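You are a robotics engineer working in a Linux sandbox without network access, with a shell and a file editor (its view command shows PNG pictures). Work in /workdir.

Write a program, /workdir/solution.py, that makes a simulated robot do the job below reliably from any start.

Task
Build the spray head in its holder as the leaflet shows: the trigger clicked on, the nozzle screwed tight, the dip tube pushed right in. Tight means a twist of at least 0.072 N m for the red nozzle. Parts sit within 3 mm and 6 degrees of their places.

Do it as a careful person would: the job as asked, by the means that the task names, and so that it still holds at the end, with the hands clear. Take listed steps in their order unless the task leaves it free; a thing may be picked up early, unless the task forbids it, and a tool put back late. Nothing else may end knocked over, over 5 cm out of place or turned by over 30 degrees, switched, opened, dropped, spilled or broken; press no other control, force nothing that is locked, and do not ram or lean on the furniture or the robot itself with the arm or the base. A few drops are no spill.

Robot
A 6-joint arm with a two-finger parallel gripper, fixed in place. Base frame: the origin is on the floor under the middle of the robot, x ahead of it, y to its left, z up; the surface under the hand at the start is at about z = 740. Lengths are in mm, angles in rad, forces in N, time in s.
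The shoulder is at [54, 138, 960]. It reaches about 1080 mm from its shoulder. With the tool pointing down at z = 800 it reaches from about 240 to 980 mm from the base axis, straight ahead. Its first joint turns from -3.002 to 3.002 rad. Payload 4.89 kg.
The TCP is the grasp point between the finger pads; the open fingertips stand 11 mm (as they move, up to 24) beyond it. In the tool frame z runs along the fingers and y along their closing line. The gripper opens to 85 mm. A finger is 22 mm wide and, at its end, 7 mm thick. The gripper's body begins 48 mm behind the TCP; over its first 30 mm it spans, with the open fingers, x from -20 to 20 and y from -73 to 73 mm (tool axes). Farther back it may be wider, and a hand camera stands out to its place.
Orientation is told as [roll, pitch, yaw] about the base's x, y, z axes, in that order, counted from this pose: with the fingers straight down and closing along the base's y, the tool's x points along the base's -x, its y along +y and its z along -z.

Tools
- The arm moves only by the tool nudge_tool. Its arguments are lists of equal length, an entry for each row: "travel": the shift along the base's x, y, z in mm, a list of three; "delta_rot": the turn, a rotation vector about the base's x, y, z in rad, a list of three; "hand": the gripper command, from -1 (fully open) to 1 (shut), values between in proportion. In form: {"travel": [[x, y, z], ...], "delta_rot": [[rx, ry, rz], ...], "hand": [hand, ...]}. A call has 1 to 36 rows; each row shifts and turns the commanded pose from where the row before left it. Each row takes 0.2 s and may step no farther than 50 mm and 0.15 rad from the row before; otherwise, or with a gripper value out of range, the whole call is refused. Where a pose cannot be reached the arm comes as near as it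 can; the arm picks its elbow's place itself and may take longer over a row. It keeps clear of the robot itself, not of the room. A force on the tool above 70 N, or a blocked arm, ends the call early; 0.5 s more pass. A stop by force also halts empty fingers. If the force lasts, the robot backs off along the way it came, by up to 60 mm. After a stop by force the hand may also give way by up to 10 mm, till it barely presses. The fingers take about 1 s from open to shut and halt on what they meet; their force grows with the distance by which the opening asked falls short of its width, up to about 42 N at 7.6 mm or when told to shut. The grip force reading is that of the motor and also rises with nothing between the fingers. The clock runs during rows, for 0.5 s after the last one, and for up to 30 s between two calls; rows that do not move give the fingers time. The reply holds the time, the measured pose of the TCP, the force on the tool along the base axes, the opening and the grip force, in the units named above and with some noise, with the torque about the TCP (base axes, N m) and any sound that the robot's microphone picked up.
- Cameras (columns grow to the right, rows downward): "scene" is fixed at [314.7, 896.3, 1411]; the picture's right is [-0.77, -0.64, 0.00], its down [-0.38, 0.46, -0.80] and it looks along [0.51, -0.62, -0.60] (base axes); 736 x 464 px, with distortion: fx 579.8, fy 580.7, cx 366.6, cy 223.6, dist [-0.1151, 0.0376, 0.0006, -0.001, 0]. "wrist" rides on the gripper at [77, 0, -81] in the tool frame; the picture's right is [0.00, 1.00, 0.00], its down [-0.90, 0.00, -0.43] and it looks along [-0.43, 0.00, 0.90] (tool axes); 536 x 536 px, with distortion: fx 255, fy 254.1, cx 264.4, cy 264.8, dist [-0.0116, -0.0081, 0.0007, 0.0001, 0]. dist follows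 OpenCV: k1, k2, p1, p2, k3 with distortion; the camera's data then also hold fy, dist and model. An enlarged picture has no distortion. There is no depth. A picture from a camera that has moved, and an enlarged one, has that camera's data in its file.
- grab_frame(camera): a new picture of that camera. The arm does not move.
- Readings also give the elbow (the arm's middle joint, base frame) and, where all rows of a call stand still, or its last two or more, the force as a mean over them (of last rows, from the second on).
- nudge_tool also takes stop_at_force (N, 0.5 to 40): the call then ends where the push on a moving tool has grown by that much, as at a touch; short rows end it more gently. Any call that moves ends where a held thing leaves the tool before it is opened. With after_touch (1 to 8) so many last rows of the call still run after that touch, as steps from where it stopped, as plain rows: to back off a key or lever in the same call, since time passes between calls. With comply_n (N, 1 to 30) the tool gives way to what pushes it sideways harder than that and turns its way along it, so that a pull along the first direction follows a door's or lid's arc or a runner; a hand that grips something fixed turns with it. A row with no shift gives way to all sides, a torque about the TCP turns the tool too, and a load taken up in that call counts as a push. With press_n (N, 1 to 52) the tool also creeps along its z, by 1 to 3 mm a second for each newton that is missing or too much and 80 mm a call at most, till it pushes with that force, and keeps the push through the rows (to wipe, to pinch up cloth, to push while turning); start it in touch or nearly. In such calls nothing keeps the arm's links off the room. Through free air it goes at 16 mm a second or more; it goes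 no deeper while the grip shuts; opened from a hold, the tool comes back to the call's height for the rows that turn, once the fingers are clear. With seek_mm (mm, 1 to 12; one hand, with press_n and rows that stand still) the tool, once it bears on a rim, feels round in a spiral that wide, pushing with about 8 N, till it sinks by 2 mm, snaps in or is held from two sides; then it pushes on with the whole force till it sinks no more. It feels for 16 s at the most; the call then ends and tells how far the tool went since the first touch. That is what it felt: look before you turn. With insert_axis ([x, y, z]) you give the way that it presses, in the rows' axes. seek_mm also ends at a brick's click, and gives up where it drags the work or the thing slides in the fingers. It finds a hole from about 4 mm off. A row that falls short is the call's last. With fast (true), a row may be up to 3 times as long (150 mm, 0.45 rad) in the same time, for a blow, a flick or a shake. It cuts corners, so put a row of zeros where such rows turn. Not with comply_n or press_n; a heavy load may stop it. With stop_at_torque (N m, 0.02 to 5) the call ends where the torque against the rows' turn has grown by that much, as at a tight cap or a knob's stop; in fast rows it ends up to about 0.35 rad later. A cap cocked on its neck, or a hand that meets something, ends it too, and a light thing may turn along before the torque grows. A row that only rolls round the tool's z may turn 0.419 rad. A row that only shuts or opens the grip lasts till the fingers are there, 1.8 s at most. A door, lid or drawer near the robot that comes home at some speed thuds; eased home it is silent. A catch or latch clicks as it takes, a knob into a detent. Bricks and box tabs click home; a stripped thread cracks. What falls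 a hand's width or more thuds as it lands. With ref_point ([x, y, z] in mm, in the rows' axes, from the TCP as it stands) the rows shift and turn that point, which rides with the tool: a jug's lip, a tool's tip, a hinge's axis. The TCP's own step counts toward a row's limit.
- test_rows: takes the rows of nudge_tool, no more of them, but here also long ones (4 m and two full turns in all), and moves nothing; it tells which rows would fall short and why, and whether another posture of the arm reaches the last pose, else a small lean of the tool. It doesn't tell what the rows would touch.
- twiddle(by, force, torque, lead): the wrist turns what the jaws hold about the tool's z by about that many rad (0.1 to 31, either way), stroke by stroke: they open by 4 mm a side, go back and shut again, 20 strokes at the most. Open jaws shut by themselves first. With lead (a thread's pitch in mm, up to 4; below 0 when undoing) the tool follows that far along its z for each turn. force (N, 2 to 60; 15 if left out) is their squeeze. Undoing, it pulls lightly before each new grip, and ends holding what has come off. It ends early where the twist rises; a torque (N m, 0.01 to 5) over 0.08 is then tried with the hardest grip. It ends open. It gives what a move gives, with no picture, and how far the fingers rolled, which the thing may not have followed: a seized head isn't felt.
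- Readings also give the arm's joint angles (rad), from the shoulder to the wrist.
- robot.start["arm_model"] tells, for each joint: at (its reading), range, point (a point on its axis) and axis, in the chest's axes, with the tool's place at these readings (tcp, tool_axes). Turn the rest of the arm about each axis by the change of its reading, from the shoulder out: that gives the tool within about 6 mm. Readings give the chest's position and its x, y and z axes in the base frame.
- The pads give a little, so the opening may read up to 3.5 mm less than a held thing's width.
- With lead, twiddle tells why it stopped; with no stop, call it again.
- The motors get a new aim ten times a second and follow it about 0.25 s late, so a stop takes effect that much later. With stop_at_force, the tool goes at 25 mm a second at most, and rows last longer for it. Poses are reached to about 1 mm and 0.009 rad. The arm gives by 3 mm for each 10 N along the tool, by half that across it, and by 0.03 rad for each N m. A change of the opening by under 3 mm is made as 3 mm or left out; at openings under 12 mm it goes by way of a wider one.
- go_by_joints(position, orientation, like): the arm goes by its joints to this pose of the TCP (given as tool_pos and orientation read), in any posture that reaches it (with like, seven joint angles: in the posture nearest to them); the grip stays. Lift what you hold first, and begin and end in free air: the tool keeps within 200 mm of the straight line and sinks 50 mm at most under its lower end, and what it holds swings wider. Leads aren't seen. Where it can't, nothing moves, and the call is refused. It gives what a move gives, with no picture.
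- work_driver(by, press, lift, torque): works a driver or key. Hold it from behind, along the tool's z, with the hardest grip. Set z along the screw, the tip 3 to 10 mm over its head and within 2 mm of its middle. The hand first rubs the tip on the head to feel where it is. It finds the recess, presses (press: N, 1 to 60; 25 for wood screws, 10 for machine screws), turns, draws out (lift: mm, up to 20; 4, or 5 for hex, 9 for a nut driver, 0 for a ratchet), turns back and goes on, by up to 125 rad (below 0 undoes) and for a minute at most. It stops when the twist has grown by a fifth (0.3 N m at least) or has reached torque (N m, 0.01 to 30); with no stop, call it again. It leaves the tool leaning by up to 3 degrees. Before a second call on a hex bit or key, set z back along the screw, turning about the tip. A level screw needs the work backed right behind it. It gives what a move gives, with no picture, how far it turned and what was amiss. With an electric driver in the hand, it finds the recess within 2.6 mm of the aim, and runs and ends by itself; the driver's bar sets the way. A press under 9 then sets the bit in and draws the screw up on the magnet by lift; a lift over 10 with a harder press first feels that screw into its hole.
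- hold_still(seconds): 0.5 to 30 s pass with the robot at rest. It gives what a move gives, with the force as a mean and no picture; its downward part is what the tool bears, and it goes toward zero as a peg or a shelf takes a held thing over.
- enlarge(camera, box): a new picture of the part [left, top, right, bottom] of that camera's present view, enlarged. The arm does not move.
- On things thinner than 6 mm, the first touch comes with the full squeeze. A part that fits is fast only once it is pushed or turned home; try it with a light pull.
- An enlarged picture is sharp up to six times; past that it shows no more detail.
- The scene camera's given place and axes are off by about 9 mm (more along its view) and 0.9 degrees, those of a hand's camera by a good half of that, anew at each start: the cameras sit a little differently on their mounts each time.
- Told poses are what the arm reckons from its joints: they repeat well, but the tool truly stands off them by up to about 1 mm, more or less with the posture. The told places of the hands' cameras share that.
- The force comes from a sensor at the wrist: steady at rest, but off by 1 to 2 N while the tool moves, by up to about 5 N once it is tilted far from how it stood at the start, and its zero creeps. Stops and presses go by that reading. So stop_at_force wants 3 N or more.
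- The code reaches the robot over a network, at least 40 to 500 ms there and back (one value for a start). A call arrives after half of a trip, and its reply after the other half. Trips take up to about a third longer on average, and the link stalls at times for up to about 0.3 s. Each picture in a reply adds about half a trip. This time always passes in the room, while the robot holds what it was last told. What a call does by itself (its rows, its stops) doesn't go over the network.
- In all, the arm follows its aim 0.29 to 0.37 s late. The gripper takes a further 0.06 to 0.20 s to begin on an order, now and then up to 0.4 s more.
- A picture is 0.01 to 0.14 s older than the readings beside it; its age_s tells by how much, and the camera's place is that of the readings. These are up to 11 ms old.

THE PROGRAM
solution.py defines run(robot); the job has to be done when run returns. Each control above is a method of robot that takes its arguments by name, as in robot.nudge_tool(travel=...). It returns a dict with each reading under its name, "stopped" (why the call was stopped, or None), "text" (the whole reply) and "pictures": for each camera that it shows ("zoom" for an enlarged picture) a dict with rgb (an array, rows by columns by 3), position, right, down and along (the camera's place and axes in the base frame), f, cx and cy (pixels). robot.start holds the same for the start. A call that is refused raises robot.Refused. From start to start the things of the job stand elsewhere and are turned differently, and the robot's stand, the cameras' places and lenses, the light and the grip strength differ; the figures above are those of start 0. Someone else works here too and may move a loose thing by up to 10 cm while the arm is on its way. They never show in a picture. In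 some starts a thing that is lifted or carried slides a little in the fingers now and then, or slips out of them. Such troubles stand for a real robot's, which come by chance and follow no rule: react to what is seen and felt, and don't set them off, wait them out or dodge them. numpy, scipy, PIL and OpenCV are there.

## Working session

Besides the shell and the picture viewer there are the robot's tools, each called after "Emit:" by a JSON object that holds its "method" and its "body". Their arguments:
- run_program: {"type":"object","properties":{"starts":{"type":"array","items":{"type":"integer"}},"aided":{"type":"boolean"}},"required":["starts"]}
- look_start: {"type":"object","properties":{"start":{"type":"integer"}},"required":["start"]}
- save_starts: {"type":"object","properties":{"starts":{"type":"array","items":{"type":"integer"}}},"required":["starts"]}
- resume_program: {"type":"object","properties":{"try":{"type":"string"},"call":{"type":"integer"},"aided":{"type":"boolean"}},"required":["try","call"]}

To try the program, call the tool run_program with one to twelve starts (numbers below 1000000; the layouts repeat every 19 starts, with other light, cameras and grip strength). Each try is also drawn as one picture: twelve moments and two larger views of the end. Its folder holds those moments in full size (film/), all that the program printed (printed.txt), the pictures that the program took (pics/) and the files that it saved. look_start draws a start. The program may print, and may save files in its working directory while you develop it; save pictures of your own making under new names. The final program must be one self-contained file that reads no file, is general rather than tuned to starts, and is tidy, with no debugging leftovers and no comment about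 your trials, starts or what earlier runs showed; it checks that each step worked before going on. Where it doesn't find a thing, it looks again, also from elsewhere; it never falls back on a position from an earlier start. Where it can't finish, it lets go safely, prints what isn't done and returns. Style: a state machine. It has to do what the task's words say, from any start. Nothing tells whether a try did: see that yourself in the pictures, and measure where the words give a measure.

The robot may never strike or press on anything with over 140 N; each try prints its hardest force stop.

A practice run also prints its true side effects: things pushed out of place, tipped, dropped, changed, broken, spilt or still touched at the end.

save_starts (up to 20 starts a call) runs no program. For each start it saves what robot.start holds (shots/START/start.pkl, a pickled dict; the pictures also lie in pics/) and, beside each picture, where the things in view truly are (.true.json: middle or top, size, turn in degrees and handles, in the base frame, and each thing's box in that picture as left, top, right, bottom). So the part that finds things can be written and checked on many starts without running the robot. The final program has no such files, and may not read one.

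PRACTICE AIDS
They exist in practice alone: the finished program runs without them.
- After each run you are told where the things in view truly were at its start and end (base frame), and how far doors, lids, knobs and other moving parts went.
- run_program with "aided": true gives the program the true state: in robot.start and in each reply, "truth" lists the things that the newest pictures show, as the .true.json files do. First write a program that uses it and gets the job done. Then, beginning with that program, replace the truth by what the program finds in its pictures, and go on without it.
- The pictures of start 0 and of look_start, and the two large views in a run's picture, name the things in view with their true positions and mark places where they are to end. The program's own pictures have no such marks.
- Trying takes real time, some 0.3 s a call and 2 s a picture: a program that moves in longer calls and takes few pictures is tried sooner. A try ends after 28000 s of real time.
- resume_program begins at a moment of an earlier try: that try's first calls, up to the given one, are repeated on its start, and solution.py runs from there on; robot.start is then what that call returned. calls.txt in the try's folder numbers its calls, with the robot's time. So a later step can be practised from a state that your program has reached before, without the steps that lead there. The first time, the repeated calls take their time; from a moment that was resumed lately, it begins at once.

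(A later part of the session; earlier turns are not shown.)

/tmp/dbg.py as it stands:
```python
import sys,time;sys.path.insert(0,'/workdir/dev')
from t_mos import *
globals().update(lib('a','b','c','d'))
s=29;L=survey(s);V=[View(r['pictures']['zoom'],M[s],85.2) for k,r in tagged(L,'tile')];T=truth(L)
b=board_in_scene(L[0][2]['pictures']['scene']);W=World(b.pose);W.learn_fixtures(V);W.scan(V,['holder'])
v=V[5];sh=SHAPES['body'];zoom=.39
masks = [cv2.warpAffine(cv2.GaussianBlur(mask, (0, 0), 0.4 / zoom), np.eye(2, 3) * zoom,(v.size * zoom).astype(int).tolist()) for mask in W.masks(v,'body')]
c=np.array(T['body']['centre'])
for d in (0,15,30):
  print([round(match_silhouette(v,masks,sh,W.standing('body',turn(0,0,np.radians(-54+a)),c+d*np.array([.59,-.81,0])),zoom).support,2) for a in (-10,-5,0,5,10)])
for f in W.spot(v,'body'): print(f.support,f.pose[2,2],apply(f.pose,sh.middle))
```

View /workdir/runs/016_start21/film.png

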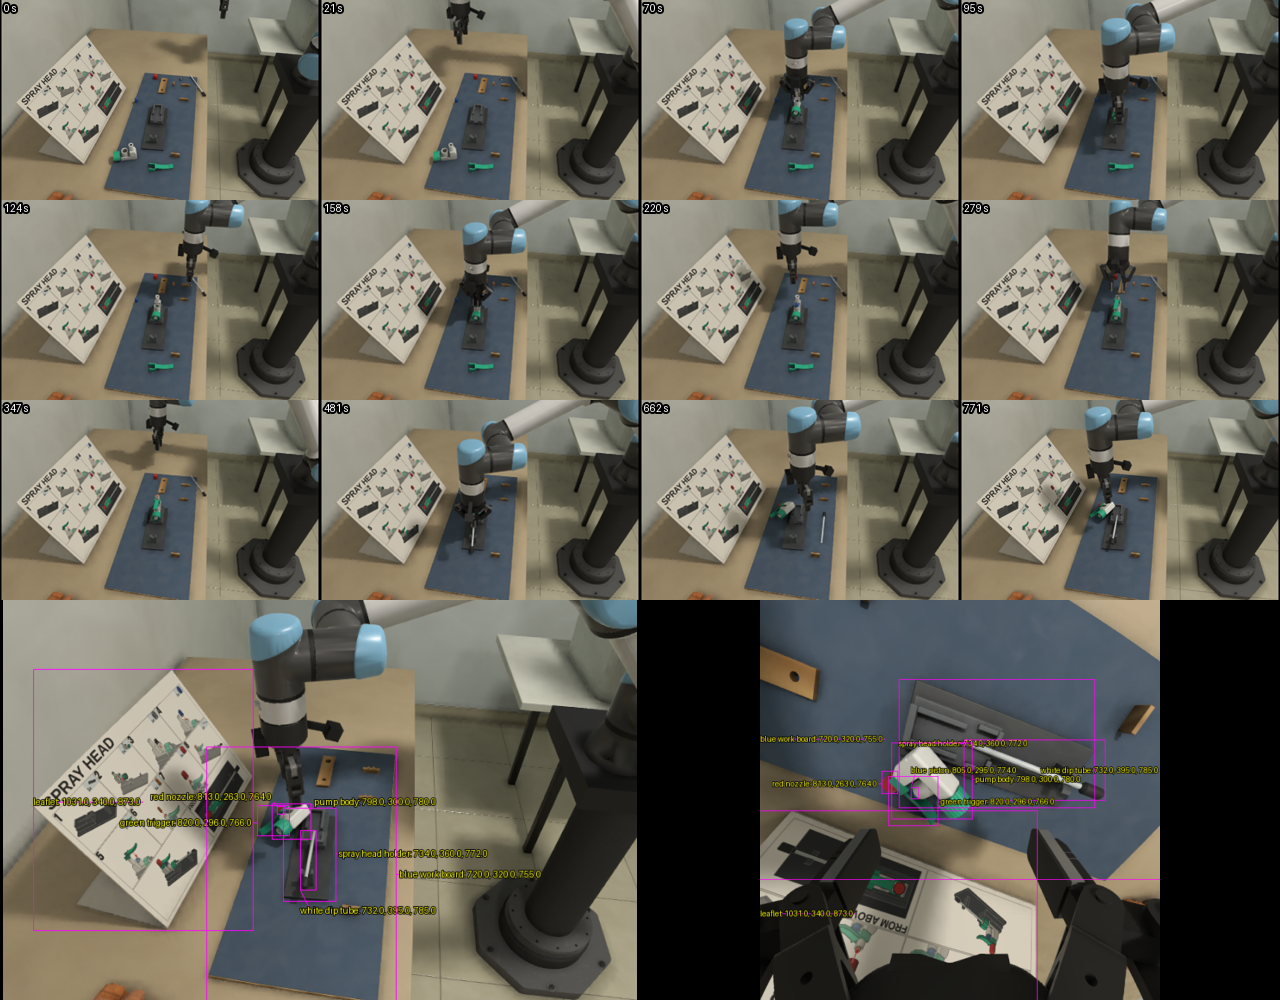

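```bash
cd /workdir; wc -l src/*.py dev/*.py; cat src/f_job.py
```

```text
   221 src/a_geom.py
   165 src/b_fit.py
   266 src/c_world.py
   147 src/d_arm.py
   168 src/e_plan.py
   393 src/f_job.py
    37 dev/base.py
    43 dev/cal0.py
    78 dev/dbg.py
    19 dev/e1.py
    44 dev/e2.py
    36 dev/e3.py
    33 dev/e4.py
    15 dev/e5.py
   134 dev/fit0.py
    16 dev/ld.py
    17 dev/m1.py
    13 dev/m2.py
    15 dev/m3.py
    43 dev/m4.py
    16 dev/m5.py
    27 dev/m6.py
    10 dev/mk.py
     9 dev/ov.py
    23 dev/rec.py
    16 dev/sh.py
    14 dev/show.py
    17 dev/t_cal.py
    36 dev/t_col.py
    19 dev/t_hand.py
    42 dev/t_he.py
    26 dev/t_mos.py
    25 dev/t_rest.py
    19 dev/t_spot.py
    21 dev/t_spot2.py
    49 dev/x1.py
    13 dev/x2.py
    24 dev/x3.py
    16 dev/x4.py
  2325 total


# ---------------------------------------------------------------- the job

# seat: the part's final pose on its base. Counted out along the seat's z, it stands free of the base
# at clear and is set on at loose. mouth: the piece of the base that it is lined up with (middle, radius).
Step = namedtuple("Step", "part base seat clear loose mouth")
CYLINDER_MOUTH, BARREL_MOUTH = (CYLINDER_TOP[:3, 3], 15), (BARREL_TOP[:3, 3], 14)
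STEPS = [
    Step("body", "holder", shift(-77.2, 0, 24.3), 10, 0, None),
    Step("spring", "body", shift(24, 0, 20), 24, 17.8, CYLINDER_MOUTH),
    Step("piston", "body", shift(24, 0, 33.6), 10.4, 0, CYLINDER_MOUTH),
    Step("trigger", "body", shift(11.5, 0, 46.4), 25.6, 1.2, BARREL_MOUTH),
    Step("pin", "body", shift(0, 0, 57.7), 14.3, 0, BARREL_MOUTH),
    Step("nozzle", "body", shift(0, 0, 60), 18, 4.7, BARREL_MOUTH),
    Step("tube", "holder", shift(-77.2, 0, 24.3) @ COLLAR @ shift(0, 0, 8.4), 13.6, 5, None),
]
SIDESTEPS = [(0, 0), (0, 0.7), (0, -0.7), (1, 0), (-1, 0), (0, 1.4), (0, -1.4), (1.8, 0.4), (-1.8, -0.4)]
OPEN = 85.0
MOST_SETBACKS = 14


class Job:
    """The state machine: each state is a method that returns the next one."""

    def __init__(self, robot):
        self.arm = Arm(robot)
        self.world = World(board_in_scene(robot.start["pictures"]["scene"]).pose)
        self.built = []
        self.held = None                # the part's pose in the hand's frame
        self.hold = self.place = None   # where it is gripped, and where it is let go
        self.direct = False             # whether that place is its seat
        self.holder_known = False
        self.setbacks = self.surveys = 0

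    def run(self):
        state = self.calibrate
        state = getattr(self, 'resumed', state)  #DBG
        while state:
            dstate(self, state)  #DBG
            try:
                state = state()
            except (Setback, self.arm.robot.Refused) as setback:
                print(f"setback: {setback}")
                self.setbacks += 1
                if state == self.give_up:
                    return
                state = self.recover if self.setbacks <= MOST_SETBACKS else self.give_up

    @property
    def step(self):
        return STEPS[len(self.built)] if len(self.built) < len(STEPS) else None

    @property
    def seat(self):
        return self.world.poses[self.step.base] @ self.step.seat

    @property
    def out(self):
        """How far the held part is from its seat, along the way in."""
        return (inv(self.seat) @ self.arm.pose @ self.held)[2, 3]

    @property
    def loose_things(self):
        return [name for name in KINDS if name not in self.built and (self.held is None or name != self.step.part)]

    @property
    def gripping(self):
        return self.held is not None and -4 < self.arm.width - self.hold.grasp.width < 1.5

    def over_seat(self, out, dx=0.0, dy=0.0):
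        """The hand pose that holds the part this far out from its seat."""
        return self.seat @ shift(dx, dy, out) @ self.place.pose @ inv(self.held)

    # ---- moving and looking

    def boxes(self):
        boxes = hand_boxes(self.arm.width, self.arm.width)
        if self.held is not None:
            corners = apply(self.held, SHAPES[self.step.part].corners)
            (left, _, back), (right, _, front) = corners.min(0), corners.max(0)
            boxes = np.r_[boxes, [(left, right, 0, abs(corners[:, 1]).max(), back, front)]]
        return boxes

    def travel(self, goal):
        self.arm.move(*Space(self.world).route(self.arm.aim, goal, self.boxes()) or [goal])

    def look_at(self, point, radius, height, back=0, left=0):
        self.travel(Space(self.world).viewpoint(point, height, back, left, self.boxes()))
        return self.arm.look(point, radius)

    def outline(self, view, name, focus=None):
        """A shot of one thing: the picture, with the other things marked as standing in the way."""
        view = copy(view)
        point = self.world.middle(name) if name in self.world.poses else self.arm.pose[:3, 3]
        view.focus = focus
        view.blockers = view.blockers + [(SHAPES[other], pose) for other, pose in self.world.poses.items()
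                                         if other in KINDS and other != name and norm(self.world.middle(other) - point) < 150]
        if self.held is not None and name != self.step.part:
            view.blockers.append((SHAPES[self.step.part], view.hand @ self.held))
        return view, SHAPES[name]

    def study(self, name):
        """Looks at a thing from three sides, and updates its pose and those of its close neighbours."""
        world, shape = self.world, SHAPES[name]
        wides = [self.look_at(world.middle(name), shape.radius + 100, 250)]
        for other in self.loose_things:
            if other in world.poses and (other == name or other != "holder" and wides[0].shows(wides[0].project(world.middle(other)))):
                world.recheck(wides[0], other)
        if name not in world.poses:
            raise Setback(f"the {name} is not where it was")
        point, radius = world.middle(name), shape.radius + 8
        close = [other for other in self.loose_things if other in world.poses and "holder" not in (name, other)
                 and other != name and world.distance(name, other) < 40]
        views = [self.arm.look(point, radius)]
        for left in (95, -95):
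            views.append(self.look_at(point, radius, 220, 70, left))
            wides += [self.arm.look(point, shape.radius + 80)] if close else []
        rough = sorted(world.spot(views[0], name), key=lambda fit: -fit.support)
        rough = [fit.pose for fit in rough if norm(apply(fit.pose, shape.middle) - point) < 20][:6]
        seen = [self.outline(view, name)[0] for view in views] if self.built and name == "holder" else views
        fits = [world.settle(name, seen, pose, close=True) for pose in rough + [world.poses[name]]]
        dbg('study', name, close, [f"{f.support:.2f}/{f.pose[2, 2]:.2f}/{world.height(name, f.pose):.1f}" for f in fits])  #DBG
        best = max(fits, key=lambda fit: fit.support - world.unlikeliness(name, fit.pose))
        dov(name, views, [(shape, best.pose)])  #DBG
        if best.support < 0.55:
            world.mirages.append((name, point))
            world.forget(name)
            raise Setback(f"what looked like the {name} is something else")
        world.put(name, world.levelled(name, seen, best.pose))
        dbg('  levelled', pp(world.poses[name]), 'middle', world.middle(name), tr(name))  #DBG
        for other in close:
            fit = world.settle(other, wides, world.poses[other], close=True)
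            if fit.support - world.unlikeliness(other, fit.pose) > 0.6:
                world.put(other, fit.pose)

    def confirm(self, view, name, focus=None):
        """Corrects a thing's place on its level from one close picture; it must not have moved far."""
        pose = self.world.poses[name]
        turns = focus is None and not (KINDS[name].is_round and abs(pose[2, 2]) > 0.7)
        fit = locate([self.outline(view, name, focus)], pose, (2, 2, 0, 0, 0, 0.02 * turns))
        dbg('confirm', name, focus is not None, round(fit.support, 2), (fit.pose - pose)[:3, 3], rotvec(fit.pose @ inv(pose))[2])  #DBG
        dov('confirm' + name, [self.outline(view, name, focus)[0]], [(SHAPES[name], fit.pose)])  #DBG
        if fit.support < 0.45:
            raise Setback(f"the {name} has moved")
        self.world.put(name, fit.pose)

    def check_in_hand(self, view):
        """Measures how the part sits between the pads: as it was gripped, or slid and tipped."""
        name = self.step.part
        seen, shape = self.outline(view, name)
        shots = [(seen.in_frame(view.hand), shape)]
        firm = locate(shots, self.held, (2, 0.3, 0, 0.01, 0, 0.02))
        slid = locate(shots, self.held, (5, 0.3, 6, 0.01, 0.15, 0.02))
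        for fit in (firm, slid):  #DBG
            dbg('in hand', name, round(fit.support, 2), apply(fit.pose, shape.middle) - apply(self.held, shape.middle), rotvec(fit.pose @ inv(self.held)))  #DBG
        fit = slid if slid.support > firm.support + 0.12 else firm
        dov('hand' + name, [shots[0][0]], [(shape, fit.pose)])  #DBG
        if fit.support < 0.4:
            raise Setback(f"the {name} has slid in the fingers")
        self.held = fit.pose

    def line_up(self, wanted, point, radius, measure):
        """Brings the hand to the pose that wanted() gives, by pictures to which measure() is applied."""
        for _ in range(3):
            before = wanted()
            measure(self.arm.look(point, radius))
            dbg('line up', (wanted() - before)[:3, 3], rotvec(wanted() @ inv(before)))  #DBG
            self.arm.move(wanted())
            if norm((wanted() - before)[:3, 3]) < 1.2:
                break

    def let_go(self, pose):
        """Opens the fingers round a part that now rests at this pose, and lifts them clear of it."""
        name, arm = self.step.part, self.arm
        arm.set_grip(self.place.opening)
        self.held = None
        self.world.put(name, pose)
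        if arm.feel(UP * (self.clearance(arm.aim, name) + 5), 4):
            raise Setback(f"the fingers caught on the {name}")
        arm.set_grip(OPEN)

    def clearance(self, hand, name):
        """How far the hand must rise for the fingertips to be well above a thing."""
        top = apply(self.world.poses[name], SHAPES[name].corners)[:, 2].max()
        return max(top + 10 + 11 * abs(hand[2, 0]) - apply(hand, (0, 0, 24))[2], 10)

    # ---- states

    def calibrate(self):
        """Finds where the camera truly sits on the hand, from pictures of the pads."""
        shots = []
        for width in (70, 30):
            self.arm.set_grip(width)
            view = self.arm.look(apply(self.arm.pose, (5, 0, 5)), width / 2 + 22)
            view = view.in_frame(view.hand)
            view.blockers = []
            shots.append((view, pads(self.arm.width)))
        self.arm.set_grip(OPEN)
        rough = search(shots, np.eye(4), (14, 12, 16, 0, 0, 0), 4)
        fit = refine(shots, rough, np.array((10, 10, 10, 0.03, 0.03, 0.03)), (9, 7, 5, 3, 2.5, 2.5))
        dbg('calibration', fit.support)  #DBG
        if fit.support < 0.7:
            raise Setback("the pads do not show clearly")
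        self.arm.mount = inv(fit.pose) @ self.arm.mount
        return self.survey

    def survey(self):
        """Looks over the whole workplace for the things that are missing, each time from other places."""
        world = self.world
        height, back, left = [(320, 30, 0), (300, 90, 60), (340, 0, -60)][self.surveys % 3]
        self.surveys += 1
        tiles = [(-100, -240), (-100, 0), (-100, 240), (90, 240), (90, 0), (90, -240)]
        views = [self.look_at(apply(world.poses["board"], (x, y, 0)), 150 + 20 * min(self.surveys - 1, 2), height, back, left)
                 for x, y in tiles]
        world.learn_fixtures(views)
        world.scan(views, [name for name in self.loose_things if name not in world.poses])
        dbg('survey', {n: world.middle(n).round() for n in world.poses})  #DBG
        for name in ("holder", self.step.part):
            if name in self.loose_things and name not in world.poses:
                world.mirages = []
                raise Setback(f"the {name} is not to be seen")
        return self.find

    def find(self):
        names = ["holder"] * (not self.holder_known) + [self.step.part] * (self.held is None)
        if any(name not in self.world.poses for name in names):
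            return self.survey
        for name in names:
            self.study(name)
            self.holder_known = True
        return self.plan if self.held is None else self.replan

    def seat_places(self, space, grasps):
        """The holds at the seat that these grasps allow. Their poses are counted from the seat."""
        lifted = raised(self.seat @ shift(0, 0, self.step.loose), 1.5)
        poses = [pose for pose in likenesses(self.step.part, lifted) if pose[:3, 2] @ lifted[:3, 2] > 0.9]
        return [place._replace(pose=inv(lifted) @ place.pose)
                for place in space.holds(poses, [grasp for grasp in grasps if grasp.fits], 1.0)]

    def plan(self):
        """Chooses a grasp with which the part can be built in, or else a place where it can be gripped anew."""
        name = self.step.part
        space, poses = Space(self.world, name), likenesses(name, self.world.poses[name])
        places = self.seat_places(space, GRASPS[name])
        pairs = [(hold, place) for place in places for hold in space.holds(poses, [place.grasp])]
        self.direct = bool(pairs)
        if pairs:
            self.hold, self.place = max(pairs, key=lambda pair: pair[0].merit + pair[1].merit)
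        else:
            holds = space.holds(poses, GRASPS[name]) or space.holds(poses, GRASPS[name], 0.3)
            if not holds or not places:
                raise Setback(f"there is no room to grip the {name}")
            self.hold, self.place = space.regrasp(name, holds, [place.grasp for place in places])
        dbg('plan', self.direct, [g is self.hold.grasp for g in GRASPS[name]].index(True), self.hold.merit, self.hold.opening, pp(self.hold.pose @ self.hold.grasp.hand), self.place.merit, pp(self.place.pose @ self.place.grasp.hand))  #DBG
        return self.pick

    def replan(self):
        """With the part in the hand after a setback: tries its seat once more, or else puts it down."""
        name, space = self.step.part, Space(self.world)
        places = self.seat_places(space, [self.hold.grasp]) if self.direct else []
        if places:
            self.place, self.direct = places[0], False
            return self.carry
        places = [place for pose in space.resting_places(name, self.arm.pose[:3, 3])
                  for place in space.holds(likenesses(name, pose), [self.hold.grasp])]
        if not places:
            raise Setback(f"there is no place to put the {name} down")
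        self.place = max(places, key=lambda place: place.merit)
        return self.put_down

    def pick(self):
        name, arm, world, hold = self.step.part, self.arm, self.world, self.hold
        world.put(name, hold.pose)
        hover = self.clearance(hold.pose @ hold.grasp.hand, name)

        def above():
            return raised(world.poses[name] @ hold.grasp.hand, hover)

        arm.set_grip(min(hold.opening + 10, OPEN))
        self.travel(above())
        self.line_up(above, world.middle(name), SHAPES[name].radius + 8, lambda view: self.confirm(view, name))
        arm.set_grip(hold.opening)
        drop = min(hover, Space(world).over_ground(above(), hand_boxes(hold.grasp.width, hold.opening)) - 1.4)
        if arm.feel(-UP * drop, 3):
            raise Setback(f"the fingers met something on the way down to the {name}")
        arm.set_grip(0)
        dbg('gripped', arm.width, arm.reading['grip_force'], arm.force, arm.reading['ft_torque'])  #DBG
        self.held = inv(raised(above(), -drop)) @ world.poses[name]
        if not self.gripping:
            raise Setback(f"the {name} is not between the fingers")
        world.forget(name)
        arm.move(raised(arm.aim, 25))
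        return self.carry if self.direct else self.put_down

    def put_down(self):
        """Rests the part on the board, to be gripped anew."""
        name, arm = self.step.part, self.arm

        def above():
            return raised(self.place.pose, 8) @ inv(self.held)

        self.travel(above())
        self.line_up(above, apply(arm.pose @ self.held, SHAPES[name].middle), SHAPES[name].radius + 8, self.check_in_hand)
        arm.feel(-UP * 14, 1)
        dbg('put down', (arm.pose @ self.held - self.place.pose)[:3, 3])  #DBG
        self.let_go(self.place.pose)
        return self.find

    def carry(self):
        """Brings the part over its seat and lines it up there."""
        step, arm = self.step, self.arm
        lift = 14 if step.part == "tube" else 5

        def above():
            return raised(self.over_seat(step.clear + 3), lift)

        def measure(view):
            self.check_in_hand(view)
            self.confirm(view, step.base, step.mouth)

        self.travel(raised(above(), 10))
        if arm.feel(-UP * 10, 3):
            raise Setback(f"the {step.part} met something above its seat")
        self.line_up(above, apply(self.seat, (0, 0, step.clear)), 45 if step.part in ("body", "tube", "trigger") else 30, measure)
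        if arm.feel(-UP * lift):
            raise Setback(f"the {step.part} met something above its seat")
        return self.insert

    def insert(self):
        """Eases the part in. Where it lands on a rim, it is lifted off and tried a little to the side."""
        step, arm, way = self.step, self.arm, -self.seat[:3, 2]
        out = step.clear + 3
        for dx, dy in SIDESTEPS:
            arm.move(self.over_seat(out, dx, dy))
            touched = arm.feel(way * (out - step.loose + 2.5 * (step.part != "spring")), 1)
            dbg('insert', dx, dy, touched, 'out', self.out, arm.force)  #DBG
            if not self.gripping:
                raise Setback(f"the {step.part} has left the fingers")
            if self.out < step.loose + 3:
                return {"trigger": self.click_trigger, "nozzle": self.screw_nozzle, "tube": self.push_tube}.get(step.part, self.release)
            out = self.out + 2
            arm.move(self.over_seat(out, dx, dy))
        raise Setback(f"the {step.part} does not go in")

    def click_trigger(self):
        if not self.arm.press(-self.seat[:3, 2], 32, 5):
            raise Setback("the trigger does not click")
        return self.release

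    def screw_nozzle(self):
        return x_nozzle(self)

    def push_tube(self):
        return x_tube(self)

    def release(self):
        self.let_go(self.seat @ self.place.pose)
        return self.inspect

    def inspect(self):
        """Makes sure by pictures that the part sits in its place."""
        step, world = self.step, self.world
        name, shape = step.part, SHAPES[step.part]
        views = [self.look_at(world.middle(name), shape.radius + 10, 230, back, left) for back, left in ((0, 0), (70, 95), (70, -95))]
        fit = locate([self.outline(view, name) for view in views], world.poses[name], (3, 3, 5, 0.03, 0.03, 0.03))
        dbg('AFTER', name, fit.support, pp(inv(self.seat) @ fit.pose), tr(name), tr('body'))  #DBG
        dov('after' + name, views, [(shape, fit.pose)])  #DBG
        world.mount(name, step.base, fit.pose if name != "spring" else self.seat)
        self.built.append(name)
        return self.find if self.step else self.finish

    def finish(self):
        print("done: the spray head is built")

    def recover(self):
        """Gets the hand into free air, with the part if it still has it."""
        arm = self.arm
        if self.held is not None and not self.gripping:
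            name, self.held = self.step.part, None
            self.world.put(name, self.world.standing(name, KINDS[name].stances[0], arm.pose[:3, 3]))
            arm.set_grip(self.hold.opening)
        if self.held is not None and self.step.base in self.world.poses:
            if norm((arm.pose @ self.held - self.seat)[:3, 3]) < self.step.clear + 2:
                arm.feel(self.seat[:3, 2] * (self.step.clear + 3 - self.out), 2)
            self.holder_known = False
        arm.feel(UP * np.clip(BOARD_Z + 160 - arm.pose[2, 3], 2, 80), 4)
        if self.held is None:
            arm.set_grip(OPEN)
        return self.find if self.surveys else self.calibrate

    def give_up(self):
        print("not done: " + ", ".join(step.part for step in STEPS[len(self.built):]))
```

```bash
cd /workdir; cat src/a_geom.py; cat dev/x4.py dev/dbg.py dev/mk.py
```

```text
"""Builds the spray head in its holder, step by step as the leaflet shows.

Parts are found by colour and then located by fitting their outlines to enlarged
pictures of the wrist camera. A state machine (Job) picks, fits and checks one
part after the other. Lengths are in mm, poses are 4 x 4 matrices in the base frame.
"""
from collections import namedtuple
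from copy import copy
from itertools import product

import cv2
import numpy as np
from numpy.linalg import inv, norm
from scipy.spatial import ConvexHull, cKDTree
from scipy.spatial.transform import Rotation

UP = np.array([0.0, 0.0, 1.0])
TABLE_Z = 740.0
BOARD_Z = TABLE_Z + 8.7


class Setback(Exception):
    """A step did not go as planned; the state machine looks again and retries."""


# ---------------------------------------------------------------- geometry

def shift(*offset):
    T = np.eye(4)
    T[:3, 3] = offset
    return T


def turn(*rotvec):
    T = np.eye(4)
    T[:3, :3] = cv2.Rodrigues(np.array(rotvec, float))[0]
    return T


def apply(T, points):
    return np.asarray(points, float) @ T[:3, :3].T + T[:3, 3]


def rotvec(T):
    return Rotation.from_matrix(T[:3, :3]).as_rotvec()


def unit(v):
    return v / norm(v, axis=-1, keepdims=True)


def wrap(angle):
    return (angle + np.pi) % (2 * np.pi) - np.pi


def heading(v):
    return np.arctan2(v[1], v[0])


def angle_between(a, b):
    return np.arccos(np.clip(unit(a) @ unit(b), -1, 1))


def placed(point, yaw=0.0, pitch=0.0):
    return shift(*point) @ turn(0, 0, yaw) @ turn(0, pitch, 0)


def hand_at(point, yaw=0.0, lean=0.0):
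    """Hand pose. The camera looks along yaw; with lean > 0 the fingers point that way too."""
    return placed(point, yaw, np.pi - lean)


# ---------------------------------------------------------------- shapes

def block(x, y, z, bevel=0.0):
    """Corner points of a box, with rounded edges if bevel is given."""
    rounding = unit(np.array([(1, 0, 0), (0, 1, 0), (0, 0, 1), (1, 1, 0), (1, 0, 1), (0, 1, 1.0)])) - 1
    return np.unique([np.array([cx, cy, cz]) + bevel * r * (sx, sy, sz)
                      for sx, cx in zip((-1, 1), sorted(x))
                      for sy, cy in zip((-1, 1), sorted(y))
                      for sz, cz in zip((-1, 1), sorted(z)) for r in rounding], axis=0)


def lathe(profile, frame=np.eye(4), sides=40):
    """Points of a round solid about the frame's z, from (radius, height) pairs."""
    a = np.arange(sides) * 2 * np.pi / sides
    return apply(frame, np.concatenate([np.c_[r * np.cos(a), r * np.sin(a), 0 * a + z] for r, z in profile]))


def prism(outline, y):
    return np.array([(x, side, z) for x, z in outline for side in y], float)


class Shape:
    """A union of convex solids, with rings (the rims of bores) drawn on it."""

    def __init__(self, solids, rings=()):
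        edges, self.planes, skin = [], [], []
        for points in solids:
            hull = ConvexHull(points)
            normals = hull.equations[:, :3]
            for face, (corners, neighbours) in enumerate(zip(hull.simplices, hull.neighbors)):
                for k, other in enumerate(neighbours):
                    if other > face and normals[face] @ normals[other] < 0.99999:
                        edges.append((points[corners[k - 1]], points[corners[k - 2]], normals[face], normals[other]))
            self.planes.append(np.unique(hull.equations.round(4), axis=0))
            skin += [self._cover(points[corners]) for corners in hull.simplices]
        for radius, frame in rings:
            ring = lathe([(radius, 0)], frame)
            edges += [(a, b, frame[:3, 2], frame[:3, 2]) for a, b in zip(ring, np.roll(ring, 1, 0))]
        self.a, self.b, self.left, self.right = np.array(edges).transpose(1, 0, 2)
        fold = (self.left * self.right).sum(1)
        self.sharp = (fold < np.cos(np.radians(38))) | (fold > 0.999999)
        self.solids = solids
        self.corners = np.concatenate(solids)
        self.middle = (self.corners.min(0) + self.corners.max(0)) / 2
        self.radius = norm(self.corners - self.middle, axis=1).max()
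        skin = np.concatenate(skin)
        cell = np.clip(self.radius / 40, 1.5, 3)
        self.skin = skin[np.unique(np.round(skin / cell), axis=0, return_index=True)[1]]

    @staticmethod
    def _cover(triangle):
        n = int(min(60, norm(triangle - np.roll(triangle, 1, 0), axis=1).max() / 2 + 1))
        i, j = np.triu_indices(n + 1)
        return np.c_[i, j - i, n - j] @ triangle / n

    def hides(self, points, eye, margin=-0.12):
        """Which of the points this shape hides from the eye (all in the shape's frame)."""
        hidden = np.zeros(len(points), bool)
        for planes in self.planes:
            rate = (eye - points) @ planes[:, :3].T
            meet = (margin - points @ planes[:, :3].T - planes[:, 3]) / np.where(rate == 0, 1e-12, rate)
            hidden |= np.where(rate < 0, meet, 0).max(1, initial=0) < np.where(rate >= 0, meet, 1).min(1, initial=1)
        return hidden

    def edges(self, eye, step):
        """Points, step apart, on the edges seen from the eye, and the edges' directions."""
        left = ((eye - self.a) * self.left).sum(1) > 0
        right = ((eye - self.a) * self.right).sum(1) > 0
        shown = (left != right) | (left & right & self.sharp)
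        a, along = self.a[shown], (self.b - self.a)[shown]
        length = norm(np.cross(along, unit(eye - a)), axis=1)
        ends = np.cumsum(length)
        marks = np.arange(step / 2, length.sum(), step)
        k = np.searchsorted(ends, marks)
        points = a[k] + along[k] * (1 - (ends[k] - marks) / length[k])[:, None]
        seen = ~self.hides(points, eye)
        return points[seen], unit(along[k])[seen]


def mirrored(points):
    return [points, points * (1, -1, 1)]


def tip_reach(width):
    """How far the fingertips stand beyond the TCP at this opening."""
    return np.sqrt(57.15 ** 2 - (width / 2 - 6.1) ** 2) - 33.3


def pads(width):
    tip, arc = tip_reach(width), np.linspace(0, np.pi / 2, 7)
    outline = [(side * (6.1 + 4.9 * np.cos(a)), tip - 4.9 + 4.9 * np.sin(a)) for side in (-1, 1) for a in arc]
    outline += [(-11, tip - 37.4), (11, tip - 37.4)]
    half = width / 2
    return Shape(mirrored(prism(outline, (half, half + 1.56))) + mirrored(prism(outline, (half + 1.56, half + 6.55))))


def hand_boxes(shut, opened):
    """The room that the hand takes between two openings, as rows of x, |y| and z ranges in its own frame."""
    inner, outer, tip, back = shut / 2, opened / 2, max(tip_reach(shut), tip_reach(opened)), tip_reach(opened)
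    return np.array([
        (-6.1, 6.1, inner, outer + 6.6, back - 37, tip), (-9.6, 9.6, inner, outer + 6.6, back - 37, tip - 1.4),
        (-11, 11, inner, outer + 6.6, back - 37, tip - 4.9),                                          # pads
        (-8, 8, inner, outer + 10, back - 37, tip - 4), (-8, 8, inner, outer + 14, back - 37, tip - 11),  # their backs
        (-14.5, 14.5, inner, outer + 39, back - 58, tip - 37), (-20, 20, inner, 60, -48, tip - 52),   # joints, links
        (-20, 20, 0, 74, -100, -48), (-42, 42, 0, 44, -200, -98),                                     # palm, flange
        (-56, -30, 0, 18, -123, -83), (35, 100, 0, 22, -130, -84)])                                   # plug, camera


def fingers(width):
    """The fingers as far as the wrist camera sees them."""
    return Shape([solid for box in hand_boxes(width, width)[:6] for solid in mirrored(block(*box.reshape(3, 2)))])


# Places in the pump body's frame: z runs up the barrel, x toward the collar.
BARREL_TOP = shift(0, 0, 72)
CYLINDER_TOP = shift(24, 0, 44)
COLLAR = shift(42, 0, 16.5) @ turn(0, np.pi / 2, 0)

SHAPES = {
    "board": Shape(
        [block((-134, 134), (-309, 309), (-0.1, 0)), block((10, 40), (-270, -157), (0, 7.5)),
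         block((-90, -60), (157, 163), (0, 20.6))]
        + [block(x, (y - 4, y + 4), (0, top)) for y in (-130, -230)
           for x, top in (((-100, -60), 11.8), ((-88.5, -71.5), 16.5))]),
    "leaflet": Shape([prism([(0, 0), (135, 265), (192, 0)], (-210, 210))]),
    "holder": Shape(
        [block((-105, 105), (-40, 40), (0, 8), 1.3), block((-98.8, -7), (-26.2, 26.2), (5, 24), 1.3),
         block((-98.8, -91.5), (-18.2, 18.2), (22, 34), 1), block((70, 80), (-12, 12), (6, 37.5))]
        + mirrored(block((-91.5, -43), (12.5, 18.2), (22, 34), 1))
        + mirrored(block((-32.7, -12.4), (17.1, 22.1), (22, 34), 1))
        + mirrored(block((-12.4, -7), (8, 22.1), (22, 34), 1))
        + mirrored(prism([(12, 36), (12, 45.8), (8, 45.8), (3.5, 40.5), (3.5, 36)], (70, 80))[:, [1, 0, 2]])),
    "body": Shape(
        [lathe([(7.5, 43), (7.5, 72)]), lathe([(10.8, -27), (10.8, 0)], CYLINDER_TOP),
         np.r_[block((-14, 8.2), (-12, 12), (2, 35), 1.5), block((-10.2, 8.2), (-12, 12), (35, 44.3), 1.5)],
         block((-14, 42), (-12, 12), (0, 18), 2), lathe([(16.45, 0), (16.45, 22)], COLLAR)],
        [(5.25, BARREL_TOP), (8.9, CYLINDER_TOP)]),
    "spring": Shape([lathe([(5.6, 0), (5.6, 13.6)])]),
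    "piston": Shape([lathe([(7.6, 0), (7.6, 18)]), lathe([(4, 17), (4, 22.6), (3, 23.6)])]),
    "trigger": Shape(
        mirrored(block((-18.5, 1), (8, 11.6), (0, 13.2), 0.7))
        + [block((0, 3), (-11.55, 11.55), (2, 17.3), 0.7),
           prism([(1, 17.2), (27.7, 17.6), (28.1, 12.3), (1, 12)], (-7.5, 7.5)),
           prism([(27.7, 17.6), (45.6, 22.4), (47.3, 17.4), (28.1, 12.3)], (-7.5, 7.5)),
           prism([(45.6, 22.4), (60.1, 30), (60.5, 26.4), (47.3, 17.4)], (-7.5, 7.5))]),
    "pin": Shape([lathe([(3.2, 0), (4, 0.9), (4, 19.1), (3.2, 20)])]),
    "nozzle": Shape([lathe([(10.5, 0), (10.5, 19.2), (9, 22)])], [(8.2, turn(np.pi, 0, 0))]),
    "tube": Shape([lathe([(3, 0), (3, 130)]), lathe([(4, 127), (6.45, 131), (6.45, 150), (5.2, 152)])]),
}

def x_nozzle(self):
    arm = self.arm
    for k in range(2):
        arm.reading = arm.robot.twiddle(by=25, force=15, torque=0.1, lead=2); arm.aim = arm.pose
        dbg('twiddled', {k: arm.reading.get(k) for k in ('stopped', 'heard', 'fingers rolled', 'strokes', 'ft_torque', 'width')}, self.out)
        if arm.reading['stopped']: break
    arm.command = hand_command(arm.width)
    dstate(self, self.release)
    return self.release

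def x_tube(self):
    arm = self.arm; way = -self.seat[:3, 2]
    dov('tube', [arm.look(apply(self.seat, (0, 0, 13)), 45)], [])
    dbg('clicked', arm.press(way, 30, 14), self.out)
    return self.release


# ---- development helpers
import pickle as _pickle, time as _time, os as _os
np.set_printoptions(precision=2, suppress=True, linewidth=170)
_G = dict(n=0, truth={}, robot=None, k=0)
def dbg(*a):
    print(f"[{_G['n']}]", *[round(float(x), 3) if isinstance(x, (float, np.floating)) else x for x in a])
def pp(T):
    return f"{T[:3,3]} x->{np.degrees(heading(T[:3,0])):.1f} z{np.array2string(T[:3,2],precision=3)}"
def tr(name):
    t = _G['truth'].get(name)
    return '' if t is None else f"TRUE {t['centre']} yaw {t['yaw']} tilt {t['tilt']}"
def dov(tag, views, items):
    ims = []
    for v in views:
        im = np.ascontiguousarray(v.rgb).copy()
        for shape, pose in items:
            for u, w in v.edges(shape, pose, 300)[1]:
                im[int(round(w)), int(round(u))] = (255, 255, 0)
        ims.append(im)
    _G['k'] += 1
    cv2.imwrite(f"ov{_G['k']:03d}_{_G['n']}_{tag}.jpg", np.hstack(ims)[..., ::-1], [1, 92])
class _Rec:
    def __init__(s, robot):
        s._r = robot; s.start = robot.start; s.Refused = robot.Refused; s.log = [('start', {}, s._plain(robot.start))]
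    def _plain(s, r):
        d = {k: v for k, v in r.items() if k != 'pictures'}
        d['pictures'] = {c: dict(p) for c, p in r.get('pictures', {}).items()}
        for t in r.get('truth') or []: _G['truth'][t['name'].split()[-1]] = t
        return d
    def __getattr__(s, name):
        def call(**k):
            r = getattr(s._r, name)(**k); _G['n'] += 1
            s.log.append((name, k, s._plain(r)))
            if r.get('stopped'): dbg('  stopped:', r['stopped'])
            for line in r['text'].splitlines():
                if 'sound' in line or 'hear' in line: dbg('  TEXT', line)
            return r
        return call
    def save(s):
        _pickle.dump(s.log, open('log.pkl', 'wb'))

_KLASSES = {}
def _plainify(x):
    if isinstance(x, tuple) and hasattr(x, '_fields'): return ('__nt__', type(x).__name__, [_plainify(v) for v in x])
    if type(x).__name__ in ('Arm', 'World'): return ('__ob__', type(x).__name__, {k: _plainify(v) for k, v in x.__dict__.items() if k not in ('robot', 'reading')})
    if isinstance(x, list): return [_plainify(v) for v in x]
    if isinstance(x, dict): return {k: _plainify(v) for k, v in x.items()}
    return x
def _revive(x):
    if isinstance(x, tuple) and len(x) == 3 and isinstance(x[0], str) and x[0] == '__nt__': return globals()[x[1]](*[_revive(v) for v in x[2]])
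    if isinstance(x, tuple) and len(x) == 3 and isinstance(x[0], str) and x[0] == '__ob__':
        o = object.__new__(globals()[x[1]]); o.__dict__.update({k: _revive(v) for k, v in x[2].items()}); return o
    if isinstance(x, list): return [_revive(v) for v in x]
    if isinstance(x, dict): return {k: _revive(v) for k, v in x.items()}
    return x
_STATES = {}
def dstate(job, state):
    dbg('STATE', state.__name__, job.step.part if job.step else '', f"t={job.arm.reading['time']:.0f}")
    reading = {k: v for k, v in job.arm.reading.items() if k not in ('pictures', 'truth')}
    _STATES[_G['n']] = _STATES.get(_G['n']) or _pickle.dumps((state.__name__, _plainify({k: v for k, v in job.__dict__.items() if k != 'resumed'}), reading))
RESUME = None
def run(robot):
    robot = _Rec(robot)
    try:
        if RESUME:
            import base64
            _G['n'] = RESUME[0]
            name, data, reading = _pickle.loads(base64.b64decode(RESUME[1]))
            job = object.__new__(Job); job.__dict__.update(_revive(data))
            job.arm.robot = robot; job.arm.reading = reading
            job.resumed = getattr(job, RESUME[2] or name)
        else:
            job = Job(robot)
        job.run()
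    finally:
        robot.save(); _pickle.dump(_STATES, open('states.pkl', 'wb'))
#!/usr/bin/env python3
"""mk.py [-x extra.py] [RUN CALL [state]]: builds solution.py"""
import sys,glob,pickle,base64
a=sys.argv[1:]; extra=[]
while a and a[0]=='-x': extra.append(a[1]); a=a[2:]
src=''.join(open(f).read() for f in sorted(glob.glob('/workdir/src/*.py'))+['/workdir/dev/dbg.py']+extra)
if a:
    S=pickle.load(open(glob.glob(f'/workdir/runs/{a[0]}*/states.pkl')[0],'rb'))
    src+=f"\nRESUME = ({int(a[1])}, {base64.b64encode(S[int(a[1])])!r}, {a[2] if len(a)>2 else None!r})\n"
open('/workdir/solution.py','w').write(src); compile(src,'s','exec')
```

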